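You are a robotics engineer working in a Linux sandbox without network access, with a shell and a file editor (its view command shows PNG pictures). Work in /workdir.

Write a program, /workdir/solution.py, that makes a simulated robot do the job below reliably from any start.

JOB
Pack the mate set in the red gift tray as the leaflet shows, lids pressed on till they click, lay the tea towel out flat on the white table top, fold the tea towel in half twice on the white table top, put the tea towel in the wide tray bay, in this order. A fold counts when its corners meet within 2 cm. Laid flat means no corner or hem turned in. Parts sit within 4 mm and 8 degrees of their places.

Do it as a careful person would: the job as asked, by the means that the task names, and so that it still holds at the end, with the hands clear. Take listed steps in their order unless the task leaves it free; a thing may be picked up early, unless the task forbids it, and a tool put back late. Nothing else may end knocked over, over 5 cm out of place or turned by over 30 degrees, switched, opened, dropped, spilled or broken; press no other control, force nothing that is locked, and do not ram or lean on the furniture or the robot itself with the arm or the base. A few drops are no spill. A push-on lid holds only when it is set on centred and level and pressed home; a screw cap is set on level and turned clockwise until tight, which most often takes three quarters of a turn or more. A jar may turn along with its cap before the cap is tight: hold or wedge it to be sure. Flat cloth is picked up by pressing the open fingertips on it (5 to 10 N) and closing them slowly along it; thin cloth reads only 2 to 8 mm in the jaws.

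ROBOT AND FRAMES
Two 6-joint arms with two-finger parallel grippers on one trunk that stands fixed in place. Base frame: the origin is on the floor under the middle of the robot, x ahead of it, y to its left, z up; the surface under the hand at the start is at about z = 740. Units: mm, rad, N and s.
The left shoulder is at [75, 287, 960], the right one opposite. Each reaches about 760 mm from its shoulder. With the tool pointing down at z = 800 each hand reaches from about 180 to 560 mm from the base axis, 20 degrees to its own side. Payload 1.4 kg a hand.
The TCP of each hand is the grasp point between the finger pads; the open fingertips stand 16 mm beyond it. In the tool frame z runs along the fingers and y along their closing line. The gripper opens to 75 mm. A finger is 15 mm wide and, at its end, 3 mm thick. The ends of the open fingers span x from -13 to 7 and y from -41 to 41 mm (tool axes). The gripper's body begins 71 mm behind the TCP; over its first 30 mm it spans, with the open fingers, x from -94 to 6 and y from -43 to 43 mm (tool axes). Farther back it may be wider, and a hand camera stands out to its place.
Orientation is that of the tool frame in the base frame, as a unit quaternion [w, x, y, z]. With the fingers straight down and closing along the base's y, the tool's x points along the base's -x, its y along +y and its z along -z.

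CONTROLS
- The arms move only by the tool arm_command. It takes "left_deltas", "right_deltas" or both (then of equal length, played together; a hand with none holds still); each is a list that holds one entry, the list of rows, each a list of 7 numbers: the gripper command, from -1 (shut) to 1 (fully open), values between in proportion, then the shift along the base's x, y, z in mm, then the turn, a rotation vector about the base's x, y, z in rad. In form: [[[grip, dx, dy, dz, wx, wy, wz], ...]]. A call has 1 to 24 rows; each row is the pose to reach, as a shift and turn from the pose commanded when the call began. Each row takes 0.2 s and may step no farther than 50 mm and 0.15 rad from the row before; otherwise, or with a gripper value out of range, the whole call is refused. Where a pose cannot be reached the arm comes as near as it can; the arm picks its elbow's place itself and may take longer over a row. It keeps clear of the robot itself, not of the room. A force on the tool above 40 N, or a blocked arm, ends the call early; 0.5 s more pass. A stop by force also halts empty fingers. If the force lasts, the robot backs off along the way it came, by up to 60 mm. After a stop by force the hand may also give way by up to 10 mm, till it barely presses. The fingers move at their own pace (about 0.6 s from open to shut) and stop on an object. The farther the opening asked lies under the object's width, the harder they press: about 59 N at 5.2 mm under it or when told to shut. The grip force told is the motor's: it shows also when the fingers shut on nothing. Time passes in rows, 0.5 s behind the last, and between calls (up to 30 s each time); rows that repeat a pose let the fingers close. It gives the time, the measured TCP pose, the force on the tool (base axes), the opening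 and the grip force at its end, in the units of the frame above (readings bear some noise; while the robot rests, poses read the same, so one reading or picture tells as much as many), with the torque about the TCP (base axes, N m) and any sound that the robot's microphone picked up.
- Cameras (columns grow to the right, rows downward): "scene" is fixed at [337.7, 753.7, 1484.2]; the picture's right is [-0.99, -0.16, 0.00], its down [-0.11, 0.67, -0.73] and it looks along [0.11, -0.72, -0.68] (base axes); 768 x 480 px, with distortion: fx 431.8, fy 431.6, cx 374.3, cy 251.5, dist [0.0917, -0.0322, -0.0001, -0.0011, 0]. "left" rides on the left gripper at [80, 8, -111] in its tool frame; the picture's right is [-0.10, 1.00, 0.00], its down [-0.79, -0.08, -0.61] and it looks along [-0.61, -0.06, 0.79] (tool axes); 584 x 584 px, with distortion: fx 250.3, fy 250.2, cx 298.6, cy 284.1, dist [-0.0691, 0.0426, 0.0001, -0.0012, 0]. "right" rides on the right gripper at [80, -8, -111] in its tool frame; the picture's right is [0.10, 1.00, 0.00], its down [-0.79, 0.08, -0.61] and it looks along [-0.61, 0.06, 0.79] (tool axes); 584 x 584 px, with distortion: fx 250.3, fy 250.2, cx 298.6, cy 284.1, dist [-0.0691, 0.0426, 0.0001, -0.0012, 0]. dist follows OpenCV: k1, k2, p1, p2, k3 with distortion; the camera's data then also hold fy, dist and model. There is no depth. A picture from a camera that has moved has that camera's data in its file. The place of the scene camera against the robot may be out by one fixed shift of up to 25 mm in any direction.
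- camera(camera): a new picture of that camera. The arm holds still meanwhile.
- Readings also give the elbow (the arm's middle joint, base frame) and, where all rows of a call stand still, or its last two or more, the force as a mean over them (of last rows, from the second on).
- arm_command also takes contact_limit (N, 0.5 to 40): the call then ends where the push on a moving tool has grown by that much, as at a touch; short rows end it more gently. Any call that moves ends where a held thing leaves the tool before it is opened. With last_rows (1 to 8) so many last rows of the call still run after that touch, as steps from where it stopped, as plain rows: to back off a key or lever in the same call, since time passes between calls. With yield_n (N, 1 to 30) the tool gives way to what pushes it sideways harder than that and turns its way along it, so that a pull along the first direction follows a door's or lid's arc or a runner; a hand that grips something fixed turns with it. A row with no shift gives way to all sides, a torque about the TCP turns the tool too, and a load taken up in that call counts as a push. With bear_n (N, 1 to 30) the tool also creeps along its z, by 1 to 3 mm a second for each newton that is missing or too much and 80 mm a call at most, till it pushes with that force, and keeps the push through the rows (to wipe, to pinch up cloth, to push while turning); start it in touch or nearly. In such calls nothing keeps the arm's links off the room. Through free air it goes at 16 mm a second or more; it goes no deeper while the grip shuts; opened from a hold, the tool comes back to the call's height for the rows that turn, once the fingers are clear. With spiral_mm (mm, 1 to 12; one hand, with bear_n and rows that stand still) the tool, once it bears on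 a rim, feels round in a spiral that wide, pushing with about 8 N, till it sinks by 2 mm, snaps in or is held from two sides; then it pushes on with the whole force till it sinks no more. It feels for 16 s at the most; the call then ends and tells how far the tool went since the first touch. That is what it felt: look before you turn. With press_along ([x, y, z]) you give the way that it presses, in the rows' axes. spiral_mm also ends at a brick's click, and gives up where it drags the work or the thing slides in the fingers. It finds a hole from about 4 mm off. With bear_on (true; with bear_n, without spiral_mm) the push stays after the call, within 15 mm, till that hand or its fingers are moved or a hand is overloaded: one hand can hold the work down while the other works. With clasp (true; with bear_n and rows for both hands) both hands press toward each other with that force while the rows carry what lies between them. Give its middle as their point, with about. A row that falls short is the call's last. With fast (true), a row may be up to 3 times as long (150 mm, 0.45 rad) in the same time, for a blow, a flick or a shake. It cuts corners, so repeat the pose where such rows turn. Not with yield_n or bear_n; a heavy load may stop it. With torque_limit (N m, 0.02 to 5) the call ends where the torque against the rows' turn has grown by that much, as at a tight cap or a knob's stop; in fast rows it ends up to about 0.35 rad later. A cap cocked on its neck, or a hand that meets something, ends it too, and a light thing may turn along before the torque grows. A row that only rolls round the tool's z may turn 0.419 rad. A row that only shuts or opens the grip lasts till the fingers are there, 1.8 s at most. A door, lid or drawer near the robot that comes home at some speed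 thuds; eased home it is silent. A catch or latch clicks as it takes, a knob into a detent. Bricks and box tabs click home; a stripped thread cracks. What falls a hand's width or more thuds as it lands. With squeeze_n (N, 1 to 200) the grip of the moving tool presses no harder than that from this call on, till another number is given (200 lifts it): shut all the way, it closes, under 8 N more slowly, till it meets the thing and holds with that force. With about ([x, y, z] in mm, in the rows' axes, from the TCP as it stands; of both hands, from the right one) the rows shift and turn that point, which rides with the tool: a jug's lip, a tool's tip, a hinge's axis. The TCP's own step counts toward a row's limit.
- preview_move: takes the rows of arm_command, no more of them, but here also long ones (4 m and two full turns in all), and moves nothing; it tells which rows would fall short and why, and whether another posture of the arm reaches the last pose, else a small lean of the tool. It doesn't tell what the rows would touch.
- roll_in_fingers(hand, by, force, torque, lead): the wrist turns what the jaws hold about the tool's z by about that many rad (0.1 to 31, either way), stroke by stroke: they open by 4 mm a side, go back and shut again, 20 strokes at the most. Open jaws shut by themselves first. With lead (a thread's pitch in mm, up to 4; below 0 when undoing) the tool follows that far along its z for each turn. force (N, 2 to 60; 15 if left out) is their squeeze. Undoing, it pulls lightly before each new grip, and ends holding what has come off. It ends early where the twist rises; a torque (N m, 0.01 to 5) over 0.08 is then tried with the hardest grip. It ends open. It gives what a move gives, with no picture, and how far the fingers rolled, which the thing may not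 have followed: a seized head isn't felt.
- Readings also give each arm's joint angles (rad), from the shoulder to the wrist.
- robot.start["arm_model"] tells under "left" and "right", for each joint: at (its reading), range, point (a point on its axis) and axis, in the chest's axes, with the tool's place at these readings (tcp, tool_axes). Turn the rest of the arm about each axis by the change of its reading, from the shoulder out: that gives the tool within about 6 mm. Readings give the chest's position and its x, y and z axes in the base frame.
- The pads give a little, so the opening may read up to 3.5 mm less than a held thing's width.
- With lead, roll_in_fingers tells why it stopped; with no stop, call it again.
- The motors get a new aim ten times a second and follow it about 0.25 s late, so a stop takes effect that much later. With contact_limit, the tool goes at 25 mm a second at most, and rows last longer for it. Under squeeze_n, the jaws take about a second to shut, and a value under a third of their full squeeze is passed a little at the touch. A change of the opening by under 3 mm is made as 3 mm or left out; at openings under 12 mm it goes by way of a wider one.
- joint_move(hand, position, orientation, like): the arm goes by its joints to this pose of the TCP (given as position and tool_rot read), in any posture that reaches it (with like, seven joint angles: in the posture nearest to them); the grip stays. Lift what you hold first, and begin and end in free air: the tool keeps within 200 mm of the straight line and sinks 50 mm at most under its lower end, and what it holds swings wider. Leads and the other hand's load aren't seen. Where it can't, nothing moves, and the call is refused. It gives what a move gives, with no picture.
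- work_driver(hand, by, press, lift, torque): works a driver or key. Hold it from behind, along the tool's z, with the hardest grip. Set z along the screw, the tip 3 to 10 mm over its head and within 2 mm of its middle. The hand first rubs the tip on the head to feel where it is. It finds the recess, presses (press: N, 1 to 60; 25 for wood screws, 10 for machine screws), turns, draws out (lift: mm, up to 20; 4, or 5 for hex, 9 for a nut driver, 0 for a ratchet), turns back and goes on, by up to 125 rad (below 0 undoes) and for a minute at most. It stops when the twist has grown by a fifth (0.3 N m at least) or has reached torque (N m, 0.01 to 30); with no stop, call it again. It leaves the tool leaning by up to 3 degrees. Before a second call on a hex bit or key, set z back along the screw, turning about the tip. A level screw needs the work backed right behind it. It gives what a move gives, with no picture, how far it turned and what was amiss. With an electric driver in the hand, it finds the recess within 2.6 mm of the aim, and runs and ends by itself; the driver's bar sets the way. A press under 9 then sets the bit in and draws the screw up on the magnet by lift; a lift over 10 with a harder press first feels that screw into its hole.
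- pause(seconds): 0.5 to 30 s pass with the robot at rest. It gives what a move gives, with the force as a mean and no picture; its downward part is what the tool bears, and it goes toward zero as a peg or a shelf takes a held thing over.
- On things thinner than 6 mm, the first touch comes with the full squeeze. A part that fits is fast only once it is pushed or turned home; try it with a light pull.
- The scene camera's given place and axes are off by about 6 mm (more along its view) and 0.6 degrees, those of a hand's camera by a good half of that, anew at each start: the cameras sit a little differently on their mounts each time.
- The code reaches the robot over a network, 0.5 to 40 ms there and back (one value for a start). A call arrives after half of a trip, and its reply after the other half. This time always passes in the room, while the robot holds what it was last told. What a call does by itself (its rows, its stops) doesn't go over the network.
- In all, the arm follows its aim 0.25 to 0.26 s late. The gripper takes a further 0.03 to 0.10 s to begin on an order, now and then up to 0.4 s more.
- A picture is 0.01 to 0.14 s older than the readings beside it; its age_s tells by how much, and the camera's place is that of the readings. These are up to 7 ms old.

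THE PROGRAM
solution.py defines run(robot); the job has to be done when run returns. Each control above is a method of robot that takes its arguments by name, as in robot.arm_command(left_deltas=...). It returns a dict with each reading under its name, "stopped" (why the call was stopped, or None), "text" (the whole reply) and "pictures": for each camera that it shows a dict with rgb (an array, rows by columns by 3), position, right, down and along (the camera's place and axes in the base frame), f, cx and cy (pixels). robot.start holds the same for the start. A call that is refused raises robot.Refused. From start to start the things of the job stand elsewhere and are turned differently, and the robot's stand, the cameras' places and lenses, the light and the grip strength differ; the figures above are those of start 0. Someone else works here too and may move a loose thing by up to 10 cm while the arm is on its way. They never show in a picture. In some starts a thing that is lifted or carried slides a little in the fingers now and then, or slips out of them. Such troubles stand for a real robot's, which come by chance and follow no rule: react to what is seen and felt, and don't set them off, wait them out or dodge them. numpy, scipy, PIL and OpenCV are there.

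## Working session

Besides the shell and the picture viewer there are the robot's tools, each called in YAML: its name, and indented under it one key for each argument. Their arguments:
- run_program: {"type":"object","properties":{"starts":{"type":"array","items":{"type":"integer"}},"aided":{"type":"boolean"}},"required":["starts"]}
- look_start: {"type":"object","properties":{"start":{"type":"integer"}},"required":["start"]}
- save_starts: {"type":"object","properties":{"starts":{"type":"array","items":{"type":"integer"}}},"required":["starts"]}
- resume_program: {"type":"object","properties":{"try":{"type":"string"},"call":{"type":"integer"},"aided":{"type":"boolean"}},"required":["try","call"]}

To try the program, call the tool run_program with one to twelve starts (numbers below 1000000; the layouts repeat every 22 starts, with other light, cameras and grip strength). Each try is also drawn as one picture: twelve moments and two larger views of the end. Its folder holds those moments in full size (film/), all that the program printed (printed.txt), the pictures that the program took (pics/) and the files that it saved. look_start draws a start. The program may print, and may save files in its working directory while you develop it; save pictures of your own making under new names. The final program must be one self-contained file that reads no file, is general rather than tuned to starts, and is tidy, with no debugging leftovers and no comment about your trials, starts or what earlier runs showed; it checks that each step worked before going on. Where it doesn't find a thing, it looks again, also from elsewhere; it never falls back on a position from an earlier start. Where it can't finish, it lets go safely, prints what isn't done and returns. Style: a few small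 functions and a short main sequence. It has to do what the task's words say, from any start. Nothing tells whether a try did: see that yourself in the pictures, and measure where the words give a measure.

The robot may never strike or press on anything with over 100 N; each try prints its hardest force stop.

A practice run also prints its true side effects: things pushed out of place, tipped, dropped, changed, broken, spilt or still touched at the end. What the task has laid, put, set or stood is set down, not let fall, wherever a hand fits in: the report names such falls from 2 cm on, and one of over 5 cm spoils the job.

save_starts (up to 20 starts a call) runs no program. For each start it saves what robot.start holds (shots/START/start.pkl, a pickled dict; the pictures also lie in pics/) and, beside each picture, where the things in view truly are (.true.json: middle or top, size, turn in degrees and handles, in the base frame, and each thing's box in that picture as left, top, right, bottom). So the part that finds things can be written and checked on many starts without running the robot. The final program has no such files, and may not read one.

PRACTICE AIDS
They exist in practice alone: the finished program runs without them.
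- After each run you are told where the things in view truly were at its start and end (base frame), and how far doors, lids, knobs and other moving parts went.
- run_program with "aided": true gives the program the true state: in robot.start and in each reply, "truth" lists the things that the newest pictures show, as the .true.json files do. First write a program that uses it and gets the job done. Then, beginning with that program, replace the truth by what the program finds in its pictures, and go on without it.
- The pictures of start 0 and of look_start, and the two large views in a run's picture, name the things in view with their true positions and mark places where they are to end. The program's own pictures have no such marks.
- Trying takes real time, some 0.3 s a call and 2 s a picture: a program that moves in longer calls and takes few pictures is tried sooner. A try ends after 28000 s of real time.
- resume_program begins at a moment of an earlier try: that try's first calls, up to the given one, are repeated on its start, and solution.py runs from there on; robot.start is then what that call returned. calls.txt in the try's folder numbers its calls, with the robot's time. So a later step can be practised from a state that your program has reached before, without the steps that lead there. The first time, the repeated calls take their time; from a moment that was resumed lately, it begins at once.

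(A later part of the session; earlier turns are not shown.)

```bash
cd /workdir; cat src/debug.py src/x10.py; cat build.py; ls dev; ls
```

```text
import pickle, time, traceback
np.set_printoptions(precision=1, suppress=True, linewidth=200)
LOG = open("log.txt", "w")
PICS = []
FITS = []
SCORE = [0, 0]
TRUTH = {}
T0 = time.time()
def say(*a):
    print(*a, file=LOG, flush=True)
def note(reply, rows, first, options):
    for arm, poses in rows.items():
        p, R = poses[min(first + 23, len(poses) - 1)]
        say(f"  t{reply['time_s']:.1f} r{time.time()-T0:.0f} {arm.name[0]} n{len(poses)}", p, 'e', arm.point - p, np.degrees(turn_vector(arm.frame @ R.T)), 'F', arm.force, 'op', arm.opening, options or '', reply['stopped'] or '')
    extra = [l for l in reply['text'].split('\n') if not l.startswith(('left_', 'right_', 'chest', 'time_s')) and 'joints allow' not in l]
    extra = [l[:110] for l in extra if 'stops so far' not in l]
    if extra: say('    >>', extra)
TAG = ['']
def keep(reply, name, arm=None, tag=''):
    tag = tag or TAG[0]; del FITS[:]
    p = reply['pictures'][name]
    for t in reply.get('truth') or []: TRUTH[t['name']] = t
    PICS.append(dict(cam=name, tag=tag, taken=reply.get('taken'), pic={k: (cv2.imencode('.png', np.array(p[k]))[1] if k == 'rgb' else p[k]) for k in p.keys()}, truth=reply.get('truth'),
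        arm=arm and {k: v for k, v in arm.__dict__.items() if k != 'robot'}))
    t = TRUTH.get('tea towel')
    say('PIC', len(PICS) - 1, name, tag, *((np.array(t['own_corners']).astype(int).tolist(), t['lies_open'], t['top_z']) if t and (tag.startswith('T') or name == 'scene') else ()))
def shot(robot, name, arm=None, tag='T'):
    keep(robot.camera(camera=name), name, arm, tag)
def corners():
    return np.array(TRUTH['tea towel']['own_corners'])
def run(robot):
    ROBOT.append(robot)
    try:
        main(robot)
    except Exception:
        say(traceback.format_exc()); print(traceback.format_exc()[-150:])
    pickle.dump(PICS, open('log.pkl', 'wb'))
NAMES = {("tin", "green"): "green yerba tin", ("tin", "pink"): "pink sugar tin", ("tin", "orange"): "orange coffee tin", ("cup", "cup"): "wooden mate cup",
         ("lid", "green"): "green tin lid", ("lid", "pink"): "pink tin lid", ("lid", "orange"): "orange tin lid", "straw": "steel drinking straw"}
def true_miss(key):
    if NAMES[key] not in TRUTH: return ''
    t, tr = TRUTH[NAMES[key]], TRUTH['red gift tray']
    P = at(tr['centre'], 740), about(2, np.radians(wrap(tr['yaw'], 90)))
    goal = STRAW_SEAT[0] if key == 'straw' else at(RINGS[key[1]], SEAT_HEIGHTS[key[0]] + HEIGHTS[key[0]] / 2)
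    return f"TRUE {placed(P, goal) - t['centre']} tilt {t['tilt']} tray {tr['centre'][:2]} {tr['yaw']}"
SCENES = np.array([[338, 754, 1484], [236, 1400, 1979], [-519, 797, 2226], [156, -425, 1776], [208, -835, 1928], [-326, 812, 2268], [331, 1068, 1771], [42, -158, 2112], [104, 756, 1421], [116, 385, 1684], [344, 506, 1565], [246, 730, 1453], [-216, 669, 1892], [68, 250, 2211], [-287, 766, 2322], [-362, -1708, 2275], [163, 761, 1502], [169, -710, 1705], [14, 1080, 1592], [42, -868, 2013], [-100, -1410, 1892], [262, -1164, 1674], [230, 790, 1944], [-216, 1721, 2261], [68, 263, 1856], [169, -256, 1815], [301, -577, 1696], [211, -574, 1701], [310, 1028, 1818], [230, -591, 1612], [183, -901, 1413], [209, 607, 1507], [78, 858, 1632], [-60, 1000, 2182], [78, -877, 1955], [-503, 854, 2146], [-17, 392, 1730], [175, 710, 1536], [-796, -2533, 1814], [73, 913, 1107]])
ROBOT = []
def start_no():
    return int(length(SCENES - ROBOT[0].start['pictures']['scene']['position']).argmin())
def scene(tag):
    shot(ROBOT[0], 'scene', None, tag)
def hide_board(view):
    for n in ('green tin lid', 'green yerba tin'):
        if n in TRUTH: view.hide(np.vstack([circle(TRUTH[n]['centre'] + np.array([0, 0, z]), 55) for z in ((-10, 15) if 'lid' in n else (-45, 45))]))

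class Desk: pass
V = dict(shut=0, squeeze=10, lays=4)
def fresh(robot):
    L, R = Arm(robot, 'left'), Arm(robot, 'right')
    TAG[0] = 'cal'; say('start', start_no())
    b = Desk(); b.left, b.right = L, R
    b.tray = calibrate(R)
    move(R, [330, -580, 1000], facing(-30, 10))
    calibrate(L, b.tray)
    b.d = b.tray[0] - at(TRUTH['red gift tray']['centre'], TABLE)
    b.right_edge = b.tray[0][1] + 212 + 50
    return b
def true_poses(b):
    c = corners() + b.d * [1, 1, 0]; out = []
    for k in range(4):
        u, v = unit(at(c[[1, 0, 3, 2][k] if LONG01 else [3, 2, 1, 0][k]] - c[k], 0)), at(c[[3, 2, 1, 0][k] if LONG01 else [1, 0, 3, 2][k]] - c[k], 0)
        w = UP * np.sign(np.cross(u, v)[2]); out.append((at(c[k], CLOTH), np.c_[u, np.cross(w, u), w]))
    return out
LONG01 = True
def true_flat(b, anyway):
    c = corners(); ideal = np.array([[0, 0], [465, 0], [465, 349], [0, 349]])
    miss = pdist(c[:, :2]) - pdist(ideal); say('flat misses', miss.round(), c[:, 2], TRUTH['tea towel']['lies_open'])
    if np.abs(miss).max() < (40 if anyway else 13) and (anyway or c[:, 2].max() < 752) and TRUTH['tea towel']['lies_open'] > 0.93:
        P = sorted(true_poses(b), key=lambda p: p[0][0]); return sorted(P[:2], key=lambda p: p[0][1]) + sorted(P[2:], key=lambda p: p[0][1])
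def report(b, tag):
    TAG[0] = f'T {tag} overview'; cs, g = overview(b, True); park(b.left); c = corners()
    say('RESULT', tag, *[(c[i] - c[j]).round() for i, j in ((0, 3), (1, 2), (0, 1), (3, 2))], TRUTH['tea towel']['top_z']); return cs
def second(b, ds, lean, push):
    R = b.right; cs = report(b, 'fold1'); c = corners() + b.d; c = c[np.argsort(c[:, 1])]
    two = [corner_near([k for k in cs if k[1][0, 1] < 0], e.mean(0), 60) or (at(e.mean(0), CLOTH), about(2, np.pi / 2)) for e in (c[:2], c[2:])]
    pose = along_hem(*two); TAG[0] = 'T fold aim'
    pose = by_dots(look_down(b, R, placed(pose, [230, 70, 0]), facing(0)), pose, [230, 85, 0], CLOTH + 4) or pose
    for d in ds:
        p, f = pinch_pose(R, placed(pose, [230 - 6, d, 0]), wrap(heading(pose[1][:, 0]), 90))
        pinch({R: (p, f)}, 52, push); say('MID2', d, lean, push, p, R.opening); TAG[0] = 'T pinched'; View(R)
        if d != ds[-1]:
            move(R, R.point + 15 * UP); move(R, R.point - 22 * UP); release([R], 30); TAG[0] = 'T ridge'; View(R)
    end = b.right_edge + 60; x = p[0]; y0 = end + 235
    sweep({R: [at(p, 850), at(p, 990), [x, y0, 990], [x, y0, 990]]}, {R: facing(0)}, 20); scene('fold2 hang'); say('RESULT hang', corners() - corners().mean(0))
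    F = {R: about(0, np.radians(lean)) @ facing(0)}
    sweep({R: [[x, y0 - 15, 960], [x, end + 25, 785], [x, end, 754]]}, F, 20); TAG[0] = 'T fold2 laid'; View(R); say('RESULT laid', corners() - corners().mean(0))
    fingers({R: 40}); sweep({R: [[x, end - 15, 775] if not lean else [x, end - 35, 790]]}, F); release([R], 40); report(b, 'fold2')
    return np.array([x, end, CLOTH])
def transport(b, p, kind):
    R = b.right; c = corners() + b.d; p = np.array([c[:, 0].mean() - 86, p[1], CLOTH]); TAG[0] = 'T packet'; look_down(b, R, p, facing(0))
    if kind == 'B':
        f = facing(80); pinch({R: (p + [0, 8, 0], f)}, 56, 7)
    elif kind == 'A':
        f = facing(0); pinch({R: (p + [0, 0, 0], f)}, 60, 2)
    else:
        f = about(0, np.radians(40)) @ facing(0); R.gap = 44; low = tip_at(p, f)[0] + 16 * UP; rows = lambda ys: {R: [(low + [0, y, z], f) for y, z in ys]}
        travel(rows([(-70, 70), (-50, 10)]), 30, 4); play(rows([(-45, 3), (-40, 0), (-30, 0), (-20, 0), (-10, 0), (0, 0), (0, 0)]), pushes=[0, 1, 1, 1, 1, 1, 1])
        g = np.r_[np.linspace(40, 12, 6), [V['shut']] * 6]; play(rows([(-(44 - k) * .38, -(44 - k) * .25) for k in np.maximum(g, 12)]), {R: g}, squeeze_n=V['squeeze'])
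    say('MID3', kind, R.opening, R.grip); TAG[0] = 'T pinched'; View(R); say('RESULT pinched', corners() - corners().mean(0))
    t = tips(R); sweep({R: [t + [0, 20, 60], t + [0, 110, 200], t + [0, 120, 260]]}, {R: f}, 20)
    F = {R: about(2, np.pi / 2 if kind != 'B' else -np.pi / 2) @ f}; s = 1 if kind != 'B' else -1; bay = placed(b.tray, BAY); x0 = max(200, bay[0] - s * 125)
    sweep({R: [[400, bay[1] + 130, 1030]]}, F, 20); sweep({R: [[x0, bay[1], 1020], [x0, bay[1], 1020]]}, F, 20); scene('bay hang')
    sweep({R: [[x0, bay[1], 985], [bay[0] + s * 75, bay[1], 800], [bay[0] + s * 95, bay[1], 765]]}, F, 20)
    fingers({R: 40}); release([R], 40); TAG[0] = 'T bay'; look_down(b, R, bay, facing(0), 230); c = corners()
    say('RESULT bay', *[(c[i] - c[j]).round() for i, j in ((0, 3), (1, 2), (0, 1), (3, 2))], TRUTH['tea towel']['top_z'], c.mean(0) + b.d - bay)
def main(robot):
    b = fresh(robot); N = [0, 1, 2, 3, 4, 5, 6, 7, 8, 10, 11, 12].index(start_no()); V['shut'] = 4 * (N % 2); say('variant', V)
    four = spread(b); scene('flat')
    first_fold(b, four)
    p = second(b, [[100], [140, 85], [120]][N // 2 % 3], 35 * (N // 6), [8, 14][N // 4 % 2])
    transport(b, p, 'ABS'[N % 3])
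import sys
parts=sys.argv[1:]
src=''.join(open(f'src/{p}.py').read() for p in parts)
compile(src,'solution.py','exec')
open('solution.py','w').write(src)
c1.py
fing.py
fit1.py
fit2.pkl
fit2.py
fit3.py
g1.py
g2.py
g3.py
heap.py
k1.pkl
k1.py
k2.py
kin.py
l1.py
l2.py
lg.sh
lib0.py
m1.py
m2.py
m3.py
mont.py
off.py
p1.py
r1.py
r2.py
s1.py
s2.py
s3.py
sc.py
show.py
state.py
sum.py
sum2.py
t1.py
t2.py
top.py
vis.py
w1.py
w2.py
w3.py
w4.py
z.py
zc.py
zk.py
build.py
dev
pics
runs
shots
solution.py
src
start0
v
```

```bash
cd /workdir; cat dev/top.py dev/zk.py dev/lg.sh dev/show.py dev/heap.py dev/state.py
```

```text
"""top.py cols run[:first-last] ... : each overview rectified to one top view (x up, y left), with the following pinches"""
from c1 import *
import re
S=load('core','vision','tray','towel')
def rect(vs,sc=2.2,y0=520,y1=-200,x0=660,x1=130):
    xs,ys=np.arange(x0,x1,-sc),np.arange(y0,y1,-sc);g=np.stack([*np.meshgrid(xs,ys,indexing='ij'),np.full((len(xs),len(ys)),743.)],-1)
    out=np.full(g.shape,90,np.uint8);best=np.full(g.shape[:2],1e9)
    for v in vs:
        uv=v.project(g).astype(np.float32);ok=cv2.remap(v.free,uv[...,0],uv[...,1],cv2.INTER_NEAREST)>0;d=np.where(ok,S.length(g-v.eye[0]),2e9)
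        im=cv2.remap(v.raw[...,::-1].copy(),uv[...,0],uv[...,1],cv2.INTER_LINEAR);out[d<best]=im[d<best];best=np.minimum(best,d)
    return out,lambda p:(int((y0-p[1])/sc),int((x0-p[0])/sc))
if __name__=='__main__':
  ims=[];labs=[]
  for a in sys.argv[2:]:
    run,_,sel=a.partition(':');L=data(run);T=open(f'/workdir/runs/{run}/log.txt').read().split('\n');lo,hi=map(int,sel.split('-')) if sel else(0,999);i=0
    while i<len(L):
        if 'overview' not in L[i]['tag'] or not lo<=i<=hi:i+=1;continue
        j=i
        while j<len(L) and j<i+4 and L[j]['tag']==L[i]['tag']:j+=1
        im,px=rect([replay(S,e) for e in L[i:j]]);t=th(L[j-1],'tea towel')
        for c in(t['own_corners'] if t else[]):cv2.circle(im,px(c+L[i]['d']),2,(0,0,255),-1)
        k=next(k for k,l in enumerate(T) if l.startswith(f'PIC {j-1} '))
        for l in T[k+1:]:
            if 'overview' in l and l.startswith('PIC'):break
            if m:=re.match(r'take_end (\w+) (\w+) \[(.*)\] (\S+) (\S+) (\S+)',l):
                p=np.array(m[3].split(),float);u=S.toward(float(m[5])+90)*float(m[6])/2;cv2.line(im,px(p-u),px(p+u),(255,0,0) if m[1]=='left' else(200,0,200),2)
            if l.startswith('corners'):
                for c in re.findall(r'array\(\[(.*?)\]',l):cv2.circle(im,px(np.array(c.split(','),float)),5,(0,140,255),1)
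        ims.append(im);labs.append(f"{run[9:]}:{i} {t and t['lies_open']}");i=j
  mont(ims,'../v/a.png',int(sys.argv[1]),None,labs)
"""zk.py cols run:corner ... : nearest look at a true corner after each lay, rectified (x up)"""
from top import *
ims=[];labs=[];C={}
for a in sys.argv[2:]:
    run,k=a.split(':');L=C.setdefault(run,data(run));groups=[]
    for i,e in enumerate(L[8:],8):
        if e['cam']=='scene':continue
        if 'overview' in e['tag'] and 'overview' not in L[i-1]['tag']:groups.append([])
        groups[-1].append(i)
    for g in groups[1:]:
        t0=np.array(th(L[g[3]],'tea towel')['own_corners']);best=None
        for i in g:
            if not th(L[i],'tea towel'):continue
            t=np.array(th(L[i],'tea towel')['own_corners'])
            if S.length(t[int(k)]-t0[int(k)])>4:continue
            v=replay(S,L[i]);p=t[int(k)]+L[i]['d']*[1,1,0]
            if v.shows(S.circle(p,25,count=6)).all() and (best is None or S.length(p-v.eye[0])<best[0]):best=S.length(p-v.eye[0]),v,p,i
        if best is None or 'fold2' in L[g[0]]['tag']:continue
        _,v,p,i=best;c=p+S.unit(t0.mean(0)-p)*15;im,px=rect([v],.5,c[1]+60,c[1]-60,c[0]+60,c[0]-60);im=cv2.normalize(im,None,0,255,cv2.NORM_MINMAX)
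        cv2.circle(im,px(v.ground(v.project(p),743)[0]),2,(0,0,255),-1);ims.append(im);labs.append(f"{run[9:]}:{i} z{p[2]:.0f}")
mont(ims,'../v/a.png',int(sys.argv[1]),None,labs)
#!/bin/bash
# lg.sh run pattern : compact log view
for d in /workdir/runs/$1_start*; do echo "== ${d##*/}"; grep -E "$2" $d/log.txt | sed -E 's/array\(//g; s/\)//g; s/ +/ /g; s/\[ /[/g; s/PIC ([0-9]+) scene/#\1/; s/\], \[/|/g; s/, /,/g; s/take_end/te/; s/right/R/; s/left/L/; s/np.float64\(//g; s/ 74[0-9]\.[0-9]? ?\]/]/g' | tr '\n' ';' | sed 's/;#/\n#/g; s/;corners/\n  corners/g'; echo; done
import sys,pickle,cv2,glob
from mont import mont
def pics(run):
    L=pickle.load(open(glob.glob(f'/workdir/runs/{run}')[0]+'/log.pkl','rb'))
    for e in L:e['pic']['rgb']=cv2.imdecode(e['pic']['rgb'],1)
    return L
if __name__=='__main__':
    cols,w=int(sys.argv[1]),int(sys.argv[2]);ims=[];labs=[]
    for a in sys.argv[3:]:
        run,_,sel=a.partition(':');L=pics(run)
        if sel in('scene','left','right'):I=[i for i,e in enumerate(L) if e['cam']==sel]
        elif sel.startswith('@'):I=[i for i,e in enumerate(L) if e['tag'].startswith(sel[1:])]
        elif '-' in sel[1:] and ',' not in sel:a,b=sel.split('-');I=range(int(a),min(int(b)+1,len(L)))
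        elif sel:I=[int(s)%len(L) for s in sel.split(',')]
        else:I=range(len(L))
        for i in I:
            im=L[i]['pic']['rgb'][...,::-1]
            if L[i]['cam']!='scene':im=im[:400]
            ims.append(im);labs.append(f"{run.split('start')[-1]}:{i} {L[i]['cam'][0]} {L[i]['tag']}")
    mont(ims,'/workdir/v/a.png',cols,w,labs)
"""heap.py cols run:pic ... : zoom on the heap, turned so that base x is up, with true corners"""
from top import *
ims=[];labs=[]
for a in sys.argv[2:]:
    run,i=a.split(':');L=data(run);e=L[int(i)];v=replay(S,e);t=np.array(th(e,'tea towel')['own_corners'])+e['d'];c=t.mean(0)
    im,px=rect([v],0.85,c[1]+150,c[1]-130,c[0]+190,c[0]-200)
    for k,p in enumerate(t):
        q=px(v.ground(v.project(p),743)[0]);cv2.circle(im,q,3,(0,0,255),-1);cv2.putText(im,f'{k} z{p[2]-740:.0f}',(q[0]+5,q[1]),0,.4,(0,0,255))
    ims.append(im);labs.append(f"{run[9:]}:{i} {v.eye[0][:2].round()}")
mont(ims,'../v/a.png',int(sys.argv[1]),None,labs)
"""state.py run -> src/state.py: the calibration of that run, for resumed experiments"""
from c1 import *
run=sys.argv[1];L=log(run);out="\n\nSAVED = {\n"
for n in('left','right'):
    a=[e['arm'] for e in L if e['cam']==n][-1]
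    out+=f" '{n}': "+repr({k:(np.round(a[k],6).tolist() if k!='mount' else [np.round(x,7).tolist() for x in a[k]]) for k in('errors','lens_shift','white','mount')})+",\n"
t=next(th(e,'red gift tray') for e in L if th(e,'red gift tray'))
out+=f" 'tray': {frame(run).tolist()}, 'true_tray': {list(map(float,t['centre']))}}}\n"
out+='''class Desk: pass
def restore(robot):
    b = Desk()
    for n, side in (('left', 1), ('right', -1)):
        a = Arm.__new__(Arm); a.robot, a.name, a.side, a.foot = robot, n, side, np.array([60.0, 300.0 * side, 960.0])
        a.lag = a.lead = a.strain = np.zeros(6)
        for k, v in SAVED[n].items(): setattr(a, k, np.array(v) if k != 'mount' else tuple(map(np.array, v)))
        a.read(robot.start); a.gap = a.opening if a.opening > 9 else 0; setattr(b, n, a)
    b.tray = np.array(SAVED['tray']), np.eye(3); b.right_edge = b.tray[0][1] + 262
    return b
'''
open('/workdir/src/state.py','w').write(out)
```

```bash
cd /workdir; cat src/vision.py src/tray.py src/parts.py src/pack.py
```

```text
# ---------------------------------------------------------------- pictures

FINGER_INSIDE = np.array([[-6.0, 0, 15.7], [-31, 0, -19.3]])
FINGER_OUTSIDE = np.array([[6.0, 3.4, 11.9], [6, 7.4, -10.6], [6, 17.8, -35.2]])


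def finger_edges(side, opening):
    """The inner and the outer edge of a finger as the camera sees them, in the tool's frame."""
    return [(edge + [0, opening / 2, 0]) * [1, side, 1] for edge in (FINGER_INSIDE, FINGER_OUTSIDE)]


class View:
    """A picture of a hand's camera. The table is about 1 in `rgb`; r, g and b are the logarithms."""

    def __init__(self, arm):
        reply = arm.robot.camera(camera=arm.name)
        picture = reply["pictures"][arm.name]
        point, frame = joined(camera_pose(picture), undone(arm.mount))
        arm.q = inverse(point - arm.foot, frame)
        keep(reply, arm.name, arm)  #D
        self.arm, self.q, self.eye, self.hand = arm, arm.q, arm.eye(), arm.pose()
        self.lens = np.array([[picture["f"], 0, picture["cx"]], [0, picture["fy"], picture["cy"]], [0, 0, 1]])
        self.distortion = np.array(picture["dist"], float)
        self.rgb = cv2.GaussianBlur(np.array(picture["rgb"], np.float32), (0, 0), 0.8) / np.float32(arm.white)
        self.r, self.g, self.b = np.moveaxis(np.log(self.rgb + 0.02), 2, 0)
        self.free = self.beside_hand()

    def beside_hand(self):
        """Mask of the pixels that the hand does not cover."""
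        covered = np.zeros(self.r.shape, np.uint8)
        for side in (1, -1):
            inside, outside = finger_edges(side, self.arm.opening)
            root = [outside[-1] + (outside[-1] - outside[-2]) * 1.2, inside[-1] + [0, 0, -20]]
            shape = self.project(placed(self.hand, np.vstack([inside[::-1], outside, root])))
            cv2.fillPoly(covered, [np.int32(shape)], 1)
        covered = cv2.dilate(covered, np.ones((7, 7)))
        covered[366:, 90:500] = covered[430:] = 1
        return np.pad(1 - covered[3:-3, 3:-3], 3)

    def project(self, points):
        local = placed(undone(self.eye), points)
        flat = local[..., :2] / np.maximum(local[..., 2:], 1.0)
        square = np.minimum((flat ** 2).sum(-1, keepdims=True), 4)
        k1, k2, p1, p2, _ = self.distortion
        bent = flat * (1 + k1 * square + k2 * square ** 2 + 2 * (flat @ [[p2], [p1]])) + square * [p2, p1]
        return bent * self.lens.diagonal()[:2] + self.lens[:2, 2]

    def ground(self, pixels, z=TABLE):
        """The points at height z that these pixels show."""
        flat = cv2.undistortPoints(np.array(pixels, float).reshape(-1, 1, 2), self.lens, self.distortion)[:, 0]
        rays = np.c_[flat, np.ones(len(flat))] @ self.eye[1].T
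        return self.eye[0] + rays * (z - self.eye[0][2]) / np.minimum(rays[:, 2:], -0.05)

    def tint(self, weights):
        return weights[0] * self.r + weights[1] * self.g + weights[2] * self.b

    def hide(self, points):
        """Leaves out the part of the picture that the hull of these points covers."""
        ahead = points[placed(undone(self.eye), points)[:, 2] > 15]
        if len(ahead):
            cv2.fillConvexPoly(self.free, cv2.convexHull(np.int32(self.project(ahead))), 0)

    def shows(self, points):
        return sample(self.free, self.project(points), 0) > 0


def sample(layer, pixels, order=1):
    return map_coordinates(layer, [pixels[..., 1], pixels[..., 0]], order=order)


def ramp(value, low, high):
    return np.clip((value - low) / (high - low), 0, 1)


def line(start, end, count):
    return np.linspace(start, end, count, dtype=float)


def circle(centre, radius, start=0, end=350, count=36):
    angles = np.radians(np.linspace(start, end, count))
    return centre + radius * np.c_[np.cos(angles), np.sin(angles), 0 * angles]


def find_edge(view, points, layer, reach):
    """Looks across a curve for the step at which the layer rises toward the curve's left."""
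    pixels = view.project(points)
    normals = unit(np.gradient(pixels, axis=0)[:, ::-1] * [1, -1])
    offsets = np.arange(-reach - 1.5, reach + 1.51, 0.5)
    across = pixels[:, None] + normals[:, None] * offsets[:, None]
    values, free = sample(layer, across), sample(view.free, across, 0)
    colours = np.dstack([sample(view.rgb[..., channel], across) for channel in range(3)])
    rise = (values[:, 4:] - values[:, :-4]) * free[:, 4:] * free[:, :-4]
    change = length(colours[:, 4:] - colours[:, :-4])
    near = np.abs(np.arange(rise.shape[1]) - rise.argmax(1)[:, None]) <= 2
    best, each = (change * near)[:, 1:-1].argmax(1) + 1, np.arange(len(points))
    before, peak, after = (change[each, best + k] for k in (-1, 0, 1))
    offset = offsets[best + 2] + np.clip((after - before) / (4 * (2 * peak - before - after) + 1e-9), -0.25, 0.25)
    good = (rise[each, best] > 0.1) & (free[each, best - 1] * free[each, best + 5] > 0) & view.shows(points)
    return pixels + normals * offset[:, None], normals * good[:, None]


def fit(views, outline, guess, spread, reaches=(8, 4, 2)):
    """Moves a thing's pose until its outline lies on the edges in the pictures.

    `outline(view, eye)` gives curves in the thing's own frame, each with the layer to look in.
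    `spread` tells how far the pose may be from the guess: three shifts in mm and three turns in degrees.
    Returns the pose and the share of the outline that was found."""
    def pose_for(x):
        return joined(guess, ((x * spread)[:3], turn(np.radians(x * spread)[3:])))

    def misses(x):
        pose = pose_for(x)
        return np.concatenate([((view.project(placed(pose, points)) - pixels) * normals).sum(1)
                               for view, points, pixels, normals in found] + [2 * x])

    x = np.zeros(6)
    for reach in reaches:
        pose, found = pose_for(x), []
        for view in views:
            curves = outline(view, placed(undone(pose), view.eye[0]))
            edges = [(points, *find_edge(view, placed(pose, points), layer, reach)) for points, layer in curves]
            found.append((view, *map(np.vstack, zip(*edges))))
        x = least_squares(misses, x, loss="soft_l1", f_scale=max(0.4, reach / 8), max_nfev=12).x
    hit = np.concatenate([normals.any(1) for *_, normals in found]) & (np.abs(misses(x)[:-6]) < 1.2)
    shown = sum(view.shows(placed(pose, points)).sum() for view, points, *_ in found)
    FITS.append((found, hit))  #D
    return pose_for(x), hit.sum() / max(shown, min(len(hit) * 0.6, 100))


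def largest_patch(mask):
    count, labels, stats, _ = cv2.connectedComponentsWithStats(np.uint8(mask), connectivity=4)
    return labels == 1 + stats[1:, 4].argmax() if count > 1 else labels > 0


def pixels_of(mask):
    return np.argwhere(mask)[:, ::-1]


# ---------------------------------------------------------------- the tray, and the arms' errors

TRAY_HALF = np.array([150.0, 212.5, 0.0])
TRAY_CORNERS = TRAY_HALF * [[1, 1, 0], [-1, 1, 0], [-1, -1, 0], [1, -1, 0]]
TRAY_FLOOR, TRAY_RIM, RING_TOP, CLIP_TOP = 5.0, 30.5, 26.2, 32.8
RINGS = {"green": (95, -82), "pink": (95, -166), "orange": (5, -82), "cup": (5, -166)}
RING_SIZE = 33.2, 28.2
CLIPS = [(-90, -90.2), (-90, -165.2)]
TRAY_LOOKS = {"right": [(-70, 0, 250, 0, 0), (-30, 20, 230, -85, 0), (-50, 10, 230, -30, 10), (-20, -40, 220, 35, 12),
                        (-10, -20, 260, 5, 15)],
              "left": [(-30, 250, 220, -75, 22), (-50, 200, 210, -50, 20), (30, 210, 190, -100, 22), (0, 160, 220, -75, 20),
                       (20, 280, 240, -85, 30)]}
BAY = np.array([0.0, 89.0, TRAY_FLOOR])


def tray_red(view):
    return (view.r - view.g > 0.55) & (view.g - view.b < 0.22) & (view.g - view.b > -0.4) & (view.free > 0)


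def tray_sides(eye, layer):
    """The tray's silhouette: the foot of the sides that face the eye, the rim of the others."""
    curves = []
    for start, end in zip(TRAY_CORNERS, np.roll(TRAY_CORNERS, -1, 0)):
        middle = (start + end) / 2
        height = 1 if (eye - middle) @ middle > 0 else TRAY_RIM
        curves.append((line(start, end, 42)[1:-1] + height * UP, layer))
    return curves


def tray_outline(view, eye):
    bright, red = view.rgb[..., 1] * 1.5, view.r - view.g
    curves = tray_sides(eye, red)
    for ring in RINGS.values():
        front, top = heading(eye[:2] - ring), at(ring, RING_TOP)
        curves += [(circle(top, RING_SIZE[0]), bright), (circle(top, RING_SIZE[1])[::-1], bright),
                   (circle(at(ring, TRAY_FLOOR), RING_SIZE[0], front - 60, front + 60, 10), -red)]
    for clip in CLIPS:
        for side in (1, -1):
            for start, end in (([15.8, -1.5], [15.8, 1.5]), ([12, 4.2], [9, 4.2]), ([9, -4.2], [12, -4.2])):
                curves.append((at(clip, CLIP_TOP) + side * line(at(start, 0), at(end, 0), 2), bright))
    return curves


def find_tray(view, near, least=0.65):
    """The tray's pose from a picture that shows most of it within a hand's length of this point, or None."""
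    steps = np.arange(-400, 401, 5.0)
    spots = np.stack(np.meshgrid(steps, steps, [0], indexing="ij"), -1)[:, :, 0]
    red = sample((tray_red(view) - 0.4) * view.free, view.project(at(near, TABLE + 25) + spots)).astype(np.float32)
    best = []
    for yaw in np.radians(np.arange(-24, 25, 4)):
        beyond = (np.abs(spots[26:-26, 26:-26] @ about(2, yaw)) - TRAY_HALF)[..., :2].max(-1)
        score = cv2.matchTemplate(red, np.float32(np.where(beyond < 0, 1, -1.0 * (beyond < 35))), cv2.TM_CCORR)
        best.append((score.max(), yaw, steps[54 + np.array(np.unravel_index(score.argmax(), score.shape))]))
    _, yaw, shift = max(best, key=lambda entry: entry[0])
    spread, smooth = [30, 30, 20, 5, 5, 5], cv2.blur(np.float32(tray_red(view)), (5, 5))
    guess = at(near[:2] + shift, TABLE), about(2, yaw)
    guess, _ = fit([view], lambda _, eye: tray_sides(eye, smooth), guess, spread, (24, 12))
    pose, share = fit([view], tray_outline, guess, spread, (10, 6, 3, 2))
    return pose if share > least else None


def finger_outline(view, _):
    dark, curves = -2 * view.rgb[..., 0], []
    for side in (1, -1):
        inside, outside = finger_edges(side, view.arm.opening)
        for points in (line(*inside[::-1], 12), line(*outside[:2], 10)[1:-1], line(*outside[1:], 8)[1:]):
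            curves.append((points[::-side], dark))
    return curves


def calibrate_camera(arm, views):
    """Finds the camera's place from where it sees the fingers, and its white from the table."""
    shifts, whites = [], []
    for view in views:
        free, view.free = view.free, np.ones_like(view.free)
        pose, share = fit([view], finger_outline, view.hand, [4, 4, 4, 0.5, 0.5, 0.5], (10, 4, 2))
        view.free = free
        shifts += [placed(undone(view.hand), pose[0])] * int(1 + 10 * share ** 4)
        pale = view.rgb[(view.rgb.max(2) < 1.22 * view.rgb.min(2)) & (free > 0) & (view.rgb.max(2) < 1.3)]
        whites.append(pale[pale[:, 1] > np.percentile(pale[:, 1], 50)])
    arm.lens_shift = arm.lens_shift - np.median(shifts, 0)
    arm.white = arm.white * np.median(np.vstack(whites), 0)


def calibrate_arm(arm, sightings, tray):
    """Finds the arm's errors, and the tray's pose unless given, from (joint angles, tray as the camera saw it)."""
    spread = np.r_[np.radians([1, 1, 1, 3, 3, 3]), 10, 10, 10, np.radians([0.4] * 3)]

    def tray_for(x):
        return tray or (at(x[12:14] * 300, TABLE), about(2, x[14] / 10))

    def misses(x):
        return np.array([(placed(joined(arm.eye(q, x[:12] * spread), seen), TRAY_CORNERS)
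                          - placed(tray_for(x), TRAY_CORNERS)).ravel() for q, seen in sightings])

    x, scatter = np.zeros(15), np.full((len(sightings), 1), 10.0)
    for _ in range(4):
        x = least_squares(lambda x: np.r_[(misses(x) / scatter).ravel(), x], x).x
        scatter = 2.5 + (misses(x) ** 2).mean(1, keepdims=True) / 2.5
    arm.errors = x[:12] * spread
    return tray_for(x), np.abs(misses(x)).max(1)


def look_from(arm, point, yaw, tilt):
    move(arm, point, arm.leaned(point, facing(yaw, tilt)), step=45, within=30)
    return View(arm)


def calibrate(arm, tray=None):
    """Looks at the tray from several sides and learns the arm's errors from it. Returns the tray's pose."""
    centre = tray[0] if tray else np.array([330.0, -340.0, TABLE])
    views, sightings = [], []
    for *offset, yaw, tilt in TRAY_LOOKS[arm.name] * 2:
        views.append(look_from(arm, centre + offset, yaw, tilt))
        seen = find_tray(views[-1], centre)
        say('tray', seen and seen[0], FITS[-1][1].sum() if FITS else '')  #D
        if seen:
            sightings.append((views[-1].q, joined(undone(views[-1].eye), seen)))
            centre = calibrate_arm(arm, sightings, tray)[0][0]
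        if len(sightings) == 4:
            calibrate_camera(arm, views)
            found, misses = calibrate_arm(arm, sightings, tray)
            say('cal', found[0], np.degrees(arm.errors[:6]), arm.errors[6:9], arm.lens_shift, misses)  #D
            return found
    raise Trouble(f"the {arm.name} camera does not find the tray")


# ---------------------------------------------------------------- the mate set

BOARD_TOP = TABLE + 6
RADIUS = 27.5
HEIGHTS = {"tin": 85.0, "cup": 79.0, "lid": 16.0}
LABEL_EDGES = np.array([2.4, 11.3, 16.7, 74.6])
CUP_PROFILE = np.array([[1.0, 6, 14, 24, 36, 50, 62, 72], [22.3, 24.3, 26.2, 26.5, 26.7, 26.5, 24.1, 24.4]])
CUP_RIM = np.array([73.9, 23.8, 78.9, 20.2])
TINTS = {"green": (-1, 1, 0), "pink": (0, -2, 2), "orange": (0.5, 0.5, -1), "cup": (-1.2, 0.8, -1)}


def paint(view, colour):
    """How much each pixel looks like this colour of the set, from 0 to 1."""
    red, yellow = view.r - view.g, view.g - view.b
    if colour == "green":
        return ramp(-red, 0.0, 0.45) * ramp(yellow, 0, 0.2)
    if colour == "pink":
        return ramp(-yellow - 0.25 * red, -0.01, 0.13) * ramp(red, 0.1, 0.3)
    if colour == "cup":
        return ramp(-view.g, 0.95, 1.25) * ramp(yellow, 0.05, 0.3) * ramp(red, 0.1, 0.3) * ramp(-view.r, 0.5, 0.8)
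    return ramp(red, 0.28, 0.48) * ramp(yellow, 0.05, 0.3) * np.maximum(ramp(view.r, -0.9, -0.5), ramp(yellow, 0.8, 1.1))


def flanks(heights, radii, eye):
    """Where the silhouette of a turned shape touches it: the angle from the eye's side, and both curves."""
    off = np.arccos(np.clip((radii - np.gradient(radii, heights) * (heights - eye[2])) / length(eye[:2]), -1, 1))
    angles = np.arctan2(eye[1], eye[0]) + np.array([off, -off])
    right, left = np.dstack([radii * np.cos(angles), radii * np.sin(angles), [heights] * 2])
    return np.degrees(off), [right, left[::-1]]


def part_outline(kind, colour):
    def outline(view, eye):
        layer, front = view.tint(TINTS[colour]), heading(eye)

        def arc(height, radius, half, middle=front):
            return circle(height * UP, radius, middle - half, middle + half, 16)

        if kind == "tin":
            off, curves = flanks(np.linspace(20, 70, 14), np.full(14, RADIUS), eye)
            curves += [arc(height, RADIUS, 0.85 * off[0])[::(-1) ** k] for k, height in enumerate(LABEL_EDGES)]
        elif kind == "lid":
< truncated lines 310-391 >
...2, yaw + flip * np.pi)), [6, 6, 0.3, 0, 0.3, 4]), flip)
            for _, yaw, shift in best[:2] for flip in (0, 1)]
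    pose, share, _ = max(fits, key=lambda found: found[1] - 0.1 * found[2])
    SCORE[:] = round(float(best[0][0]), 2), round(float(share), 2)  #D
    return pose if share > (0.3 if reach < 100 else 0.5) and best[0][0] > 0.25 else None


# ---------------------------------------------------------------- packing the set

PARTS = [(kind, colour) for kind in ("tin", "lid") for colour in ("green", "pink", "orange")] + [("cup", "cup")]
PAD = np.array([-3.0, 0.0, 10.0])
GRIP_HEIGHTS = {"tin": 56, "cup": 47, "lid": 11}
SEAT_HEIGHTS = {"tin": TRAY_FLOOR, "cup": TRAY_FLOOR, "lid": TRAY_FLOOR + 78}
STRAW_SEAT = np.array([-90.0, -122.6, 29.0]), about(2, np.pi / 2)
STRAW_GRIP = np.array([-3.0, 0, 8]), np.diag([1.0, -1, -1])
SURVEY_LOOKS = [(130, 90, 230, -10, 32), (130, -100, 230, 10, 32), (90, 0, 290, 0, 25), (150, 190, 230, -20, 35),
                (150, -200, 230, 20, 35), (-40, -20, 280, 0, 8)]


class Bench:
    """What is known about the tray and the parts of the set."""

    def __init__(self, arm, tray):
        self.arm, self.tray, self.poses, self.packed = arm, tray, {}, []

    def tops(self, *left_out):
        return np.reshape([placed(pose, HEIGHTS[key[0]] * UP) for key, pose in self.poses.items() if key not in left_out], (-1, 3))

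    def seat(self, key, tray=None):
        return joined(tray or self.tray, (at(RINGS[key[1]], SEAT_HEIGHTS[key[0]]), np.eye(3)))

    def look_for(self, view, keys):
        """Notes where these parts are now, as far as the picture shows them. Returns those that it shows."""
        seen = {key: spot(view, *key, *((self.poses[key][0], 130) if key in self.poses else (self.tray[0] + [200, 0, 0], 380)))
                for key in keys}
        say('look_for', {k: p and p[0] for k, p in seen.items()})  #D
        seen = {key: pose for key, pose in seen.items() if pose}
        self.poses.update(seen)
        return list(seen)

    def survey(self, keys):
        """Looks from one place after another until these parts are found."""
        for key in keys:
            self.poses.pop(key, None)
        for *offset, yaw, tilt in SURVEY_LOOKS:
            if missing := [key for key in keys if key not in self.poses]:
                self.look_for(look_from(self.arm, placed(self.tray, offset), yaw, tilt), missing)

    def tray_in(self, view):
        """The tray's pose as this picture shows it; looks from higher up if the tray has been moved."""
        for key, pose in self.poses.items():
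            view.hide(placed(pose, np.vstack([circle(z * UP, RADIUS + 2.5) for z in (20 * (key in self.packed), HEIGHTS[key[0]] + 2)])))
        pose, share = max((fit([view], tray_outline, self.tray, [8, 8, 3, 1, 1, 2], reaches) for reaches in ((10, 5, 3, 2), (24, 12, 6, 3, 2))),
                          key=lambda found: found[1])
        say('tray_in', pose[0], np.degrees(turn_vector(pose[1])), round(share, 2))  #D
        if share < 0.4:
            return None
        self.place_tray(pose)
        return pose

    def place_tray(self, pose):
        self.tray = at(pose[0], TABLE), about(2, np.radians(heading(pose[1][:, 0])))
        self.poses.update({key: self.seat(key) for key in self.packed})

    def find_tray_again(self):
        rise(self.arm, 930)
        for *offset, yaw, tilt in TRAY_LOOKS[self.arm.name]:
            if pose := find_tray(look_from(self.arm, self.tray[0] + offset + 40 * UP, yaw, tilt), self.tray[0], 0.45):
                return self.place_tray(pose)
        raise Trouble("the tray is not to be seen")


def clearance(pose, tops):
    """How far the hand and its camera's view stay from the table, the robot and parts with these tops."""
    centres = placed(pose, HAND_BALLS[:, :3])
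    offsets = centres[:, None] - tops
    apart = np.hypot(np.maximum(length(offsets[..., :2]) - RADIUS, 0), np.maximum(offsets[..., 2], 0))
    return min(off_base(pose), (np.c_[apart, centres[:, 2] - TABLE + 8].min(1) - HAND_BALLS[:, 3]).min())


def handiest(arm, poses, tops):
    """Of these poses of the hand, the least awkward one that is in reach and clear of the other parts."""
    def cost(pose):
        joints = np.degrees(arm.joints(*pose))
        lean = np.degrees(np.arccos(-pose[1][2, 2]))
        return lean + 0.15 * abs(joints[5]) + 0.2 * abs(joints[4]) + 4 * max(0, 12 - clearance(pose, tops))

    poses = [(p, f) for p, f in poses if arm.reaches(p, f, 0.07) and arm.reaches(p + 50 * UP, f)]
    if not poses:
        raise Trouble(f"it is out of the {arm.name} hand's reach")
    return min(poses, key=cost)


def rise(arm, height):
    if arm.point[2] < height - 5:
        move(arm, at(arm.point, height), within=20)


def cross_to(arm, goal, tops, hanging):
    """Takes the hand, and what hangs that far below it, over the parts that stand in its way."""
    way = line(arm.point, goal[0], 20)
    in_way = length(way[:, None, :2] - tops[:, :2]).min(0) < 90
    height = max(max([TABLE + 36, *tops[in_way, 2]]) + 14 + hanging, goal[0][2])
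    return travel({arm: [(at(arm.point, max(height, arm.point[2])), arm.frame), (at(goal[0], height), goal[1]), goal]})


def grip_on(point, frame):
    return point - frame @ PAD, frame


def come_over(bench, key):
    """Brings the open hand over a part, following it if it is moved. Returns the frame for the grip, or None."""
    arm, kind = bench.arm, key[0]
    for _ in range(5):
        before = bench.poses[key]
        point = placed(before, GRIP_HEIGHTS[kind] * UP)
        frames = [facing(arm.bearing(point) + yaw, tilt) for yaw in range(-60, 61, 10) for tilt in range(0, 56, 3)]
        hand, frame = handiest(arm, [grip_on(point, frame) for frame in frames], bench.tops(key))
        hover = at(hand, before[0][2] + HEIGHTS[kind] + 45) + 20 * unit(at(frame[:, 0], 0))
        cross_to(arm, (hover, frame), bench.tops(), 20)
        TAG[0] = 'hover ' + ' '.join(key)  #D
        if key not in bench.look_for(View(arm), [other for other in bench.poses if other == key or other[0] != "lid" and other not in bench.packed]):
            return None
        if length(bench.poses[key][0] - before[0]) < 15:
            return frame
    return None


def take(bench, key):
    """Grips a part. Returns its pose in the hand, or None."""
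    arm, kind = bench.arm, key[0]
    arm.gap = 72
    if (frame := come_over(bench, key)) is None:
        return None
    for above in (HEIGHTS[kind] - GRIP_HEIGHTS[kind] + 16, 0):
        before = bench.poses[key]
        move(arm, *grip_on(placed(before, GRIP_HEIGHTS[kind] * UP) + above * UP, frame), step=15, within=4)
        TAG[0] = 'at ' + ' '.join(key)  #D
        if bench.look_for(View(arm), [key]) and length(bench.poses[key][0] - before[0]) > 15:
            return None
    move(arm, *grip_on(placed(bench.poses[key], GRIP_HEIGHTS[kind] * UP), frame), within=4)
    fingers({arm: 0}, rows=4)
    if not holds(arm):
        return None
    held = joined(undone(arm.pose()), bench.poses[key])
    held = held[0] - [0, placed(held, GRIP_HEIGHTS[kind] * UP)[1], 0], held[1]
    TAG[0] = 'shut ' + ' '.join(key)  #D
    return in_hand(View(arm), key, held, 0.55)


def holds(arm):
    return 44 < arm.opening < 60


def in_hand(view, key, held, least):
    """The pose of a held part in the hand: as the picture shows it if it does, else as it was."""
    pose, share = settle(view, *key, joined(view.hand, held), [3, 3, 2, 2, 2, 0] if key[0] == "tin" else [2, 2, 1, 1, 1, 0])
    seen = joined(undone(view.hand), pose)
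    say('in_hand', seen[0], seen[0] - held[0], np.degrees(turn_vector(seen[1] @ held[1].T)), round(share, 2))  #D
    return seen if share > least else held


def way_in(kind, seat, forward_way):
    """Poses and pushes that lead a part into its seat. A tin goes in tipped, its leading edge first."""
    if kind == "lid":
        return [((placed(seat, z * UP), seat[1]), push) for z, push in
                ((14, 0), (11, 0), (8, 0), (6, 1), (4, 3), (2, 6), (1, 10), (1, 15), (1, 20), (0, 24), (0, 28), (0, 28), (0, 28))]
    if kind == "cup":
        return [((placed(seat, z * UP), seat[1]), push) for z, push in zip(np.linspace(28, -1, 12), np.linspace(0, 3, 12))]
    steps = [(-4.5, 27, 10, 0), (-4.5, 18, 10, 0), (2, 15.5, 10, 1), (2, 12, 0, 2), (0, -1, 0, 3), (0, -1, 0, 3)]
    way = []
    for ahead, height, tip, push in [steps[0], *np.vstack([line(*pair, 5)[1:] for pair in zip(steps, steps[1:])])][:-2]:
        tipped = turn(np.cross(UP, forward_way) * np.radians(tip))
        way.append(((placed(seat, height * UP) + (RADIUS + ahead) * forward_way - tipped @ forward_way * RADIUS, tipped @ seat[1]), push))
    return way


def put_in(bench, key, held):
    """Carries a held part to its seat and puts it in. Tells whether it went home."""
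    arm, kind = bench.arm, key[0]
    tops, seat = bench.tops(key, ("tin", key[1])), bench.seat(key)
    spun = [joined((seat[0], about(2, np.radians(spin))), undone(held)) for spin in range(0, 360, 8)]
    spin = seat[1].T @ handiest(arm, spun, tops)[1] @ held[1]

    def rows_for(tray):
        seat = joined(bench.seat(key, tray), (np.zeros(3), spin))
        way = way_in(kind, seat, -unit(at(joined(seat, undone(held))[1][:, 0], 0)))
        return [joined(pose, undone(held)) for pose, _ in way], [push for _, push in way]

    for attempt in range(5):
        point, frame = rows_for(bench.tray)[0][0]
        if length((point - arm.point)[:2]) > 25:
            cross_to(arm, (point + 14 * UP, frame), bench.tops(key), arm.point[2] - joined(arm.pose(), held)[0][2] + 4)
        else:
            move(arm, at(arm.point, point[2] + 8), step=15)
        for look in range(5):
            if not holds(arm):
                return False
            TAG[0] = 'over ' + ' '.join(key)  #D
            view = View(arm)
            held = in_hand(view, key, held, 0.6 if kind == "tin" else 0.8)
            bench.poses[key] = joined(view.hand, held)
            if not (tray := bench.tray_in(view)):
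                bench.find_tray_again()
                break
            rows, pushes = rows_for(tray)
            miss = placed(rows[0], held[0]) - bench.poses[key][0]
            say('miss', miss, true_miss(key))  #D
            if look == 4 or length(miss[:2]) < 2 and abs(miss[2]) < 6:
                reply = play({arm: rows}, pushes=pushes)
                short = joined(arm.pose(), held)[0][2] - bench.seat(key, tray)[0][2]
                say('short', short)  #D
                ease(arm)
                if "snap" in reply["text"] if kind == "lid" else short < 5 and holds(arm):
                    return True
                break
            move(arm, *rows[0], step=10, within=20)
    return False


def let_go(arm, gap):
    fingers({arm: gap})
    move(arm, arm.point + 55 * UP, step=20, within=20)


def pack_part(bench, key):
    arm = bench.arm
    for _ in range(5):
        if key not in bench.poses:
            bench.survey([key])
        if key in bench.poses and (held := take(bench, key)) and put_in(bench, key, held):
            TAG[0] = 'in ' + ' '.join(key); View(arm); say('true', true_miss(key))  #D
            let_go(arm, 68)
            TAG[0] = 'done ' + ' '.join(key); View(arm); say('DONE', key, true_miss(key))  #D
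            bench.packed.append(key)
            bench.poses[key] = bench.seat(key)
            return
        if holds(arm) and arm.gap < 40:
            raise Trouble(f"the {key[1]} {key[0]} does not go home")
        let_go(arm, 72)
        bench.poses.pop(key, None)
    raise Trouble(f"the {key[1]} {key[0]} could not be picked up")


def rolled(bench, straw, held):
    """The handiest pose of the hand that holds the straw so; the straw may roll about its own axis."""
    poses = [joined((straw[0], straw[1] @ about(0, np.radians(roll))), undone(held)) for roll in range(-40, 41, 2)]
    return handiest(bench.arm, poses, bench.tops())


def find_straw(bench):
    for *offset, yaw, tilt in SURVEY_LOOKS[1:] + SURVEY_LOOKS[:1]:
        view = look_from(bench.arm, placed(bench.tray, offset), yaw, tilt)
        for height in (30, 9):
            if straw := spot_straw(view, placed(bench.tray, [130, -40, height]), 300):
                return straw
    raise Trouble("the straw is not to be seen")


def take_straw(bench, straw):
    """Grips the straw. Returns its pose in the hand, or None."""
    arm = bench.arm
    arm.gap = 36
    for above in (55, 22):
        point, frame = rolled(bench, straw, STRAW_GRIP)
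        cross_to(arm, (point + above * UP, frame), bench.tops(), 20)
        TAG[0] = 'hover straw'  #D
        before, straw = straw, spot_straw(View(arm), straw[0], 60)
        say('straw', straw and straw[0], SCORE)  #D
        if not straw or above < 30 and length(straw[0] - before[0]) > 15:
            return None
    move(arm, *rolled(bench, straw, STRAW_GRIP), step=10, within=3)
    fingers({arm: 0}, rows=4)
    held = joined(undone(arm.pose()), straw)
    return (held[0] * [1, 0, 1], STRAW_GRIP[1]) if arm.opening > 3 else None


def lay_straw(bench, held):
    """Lays the held straw in the clips."""
    arm = bench.arm
    point, frame = rolled(bench, joined(bench.tray, STRAW_SEAT), held)
    cross_to(arm, (point + 22 * UP, frame), bench.tops(), 25)
    for look in range(5):
        if arm.opening < 3:
            return
        TAG[0] = 'over straw'  #D
        view = View(arm)
        straw, share = fit([view], straw_outline, joined(view.hand, held), [4, 0.5, 1.5, 0, 2, 0.5], (10, 4, 2))
        held = joined(undone(view.hand), straw) if share > 0.3 else held
        view.hide(placed(straw, np.vstack([circle([x, 0, 0], 8) for x in (-75, 72)])))
        if not (tray := bench.tray_in(view)):
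            bench.find_tray_again()
            return lay_straw(bench, held)
        point, frame = rolled(bench, joined(tray, STRAW_SEAT), held)
        say('miss', point - arm.point, held[0], share, true_miss('straw'))  #D
        if look and length((point - arm.point)[:2]) < 1.5:
            break
        move(arm, point + 11 * UP, frame, step=10, within=20)
    play({arm: [(point + z * UP, frame) for z in (8, 5, 2, 0, -2, -2)]}, pushes=0)
    ease(arm)


def pack_straw(bench):
    arm, straw = bench.arm, None
    for _ in range(5):
        if held := take_straw(bench, straw or find_straw(bench)):
            lay_straw(bench, held)
        let_go(arm, 30)
        TAG[0] = 'done straw'  #D
        view = View(arm)
        straw = spot_straw(view, placed(bench.tray, STRAW_SEAT[0]), 40)
        seat = joined(bench.tray_in(view) or bench.tray, STRAW_SEAT)
        say('DONE straw', straw and placed(undone(seat), straw[0]), SCORE, true_miss('straw'))  #D
        if straw and length((straw[0] - seat[0])[:2]) < 2.6 and straw[1][:, 0] @ seat[1][:, 0] > 0.997:
            return
    raise Trouble("the straw does not lie in its clips")


def pack_set(bench):
    bench.survey(PARTS)
    for key in PARTS:
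        pack_part(bench, key)
    pack_straw(bench)
```

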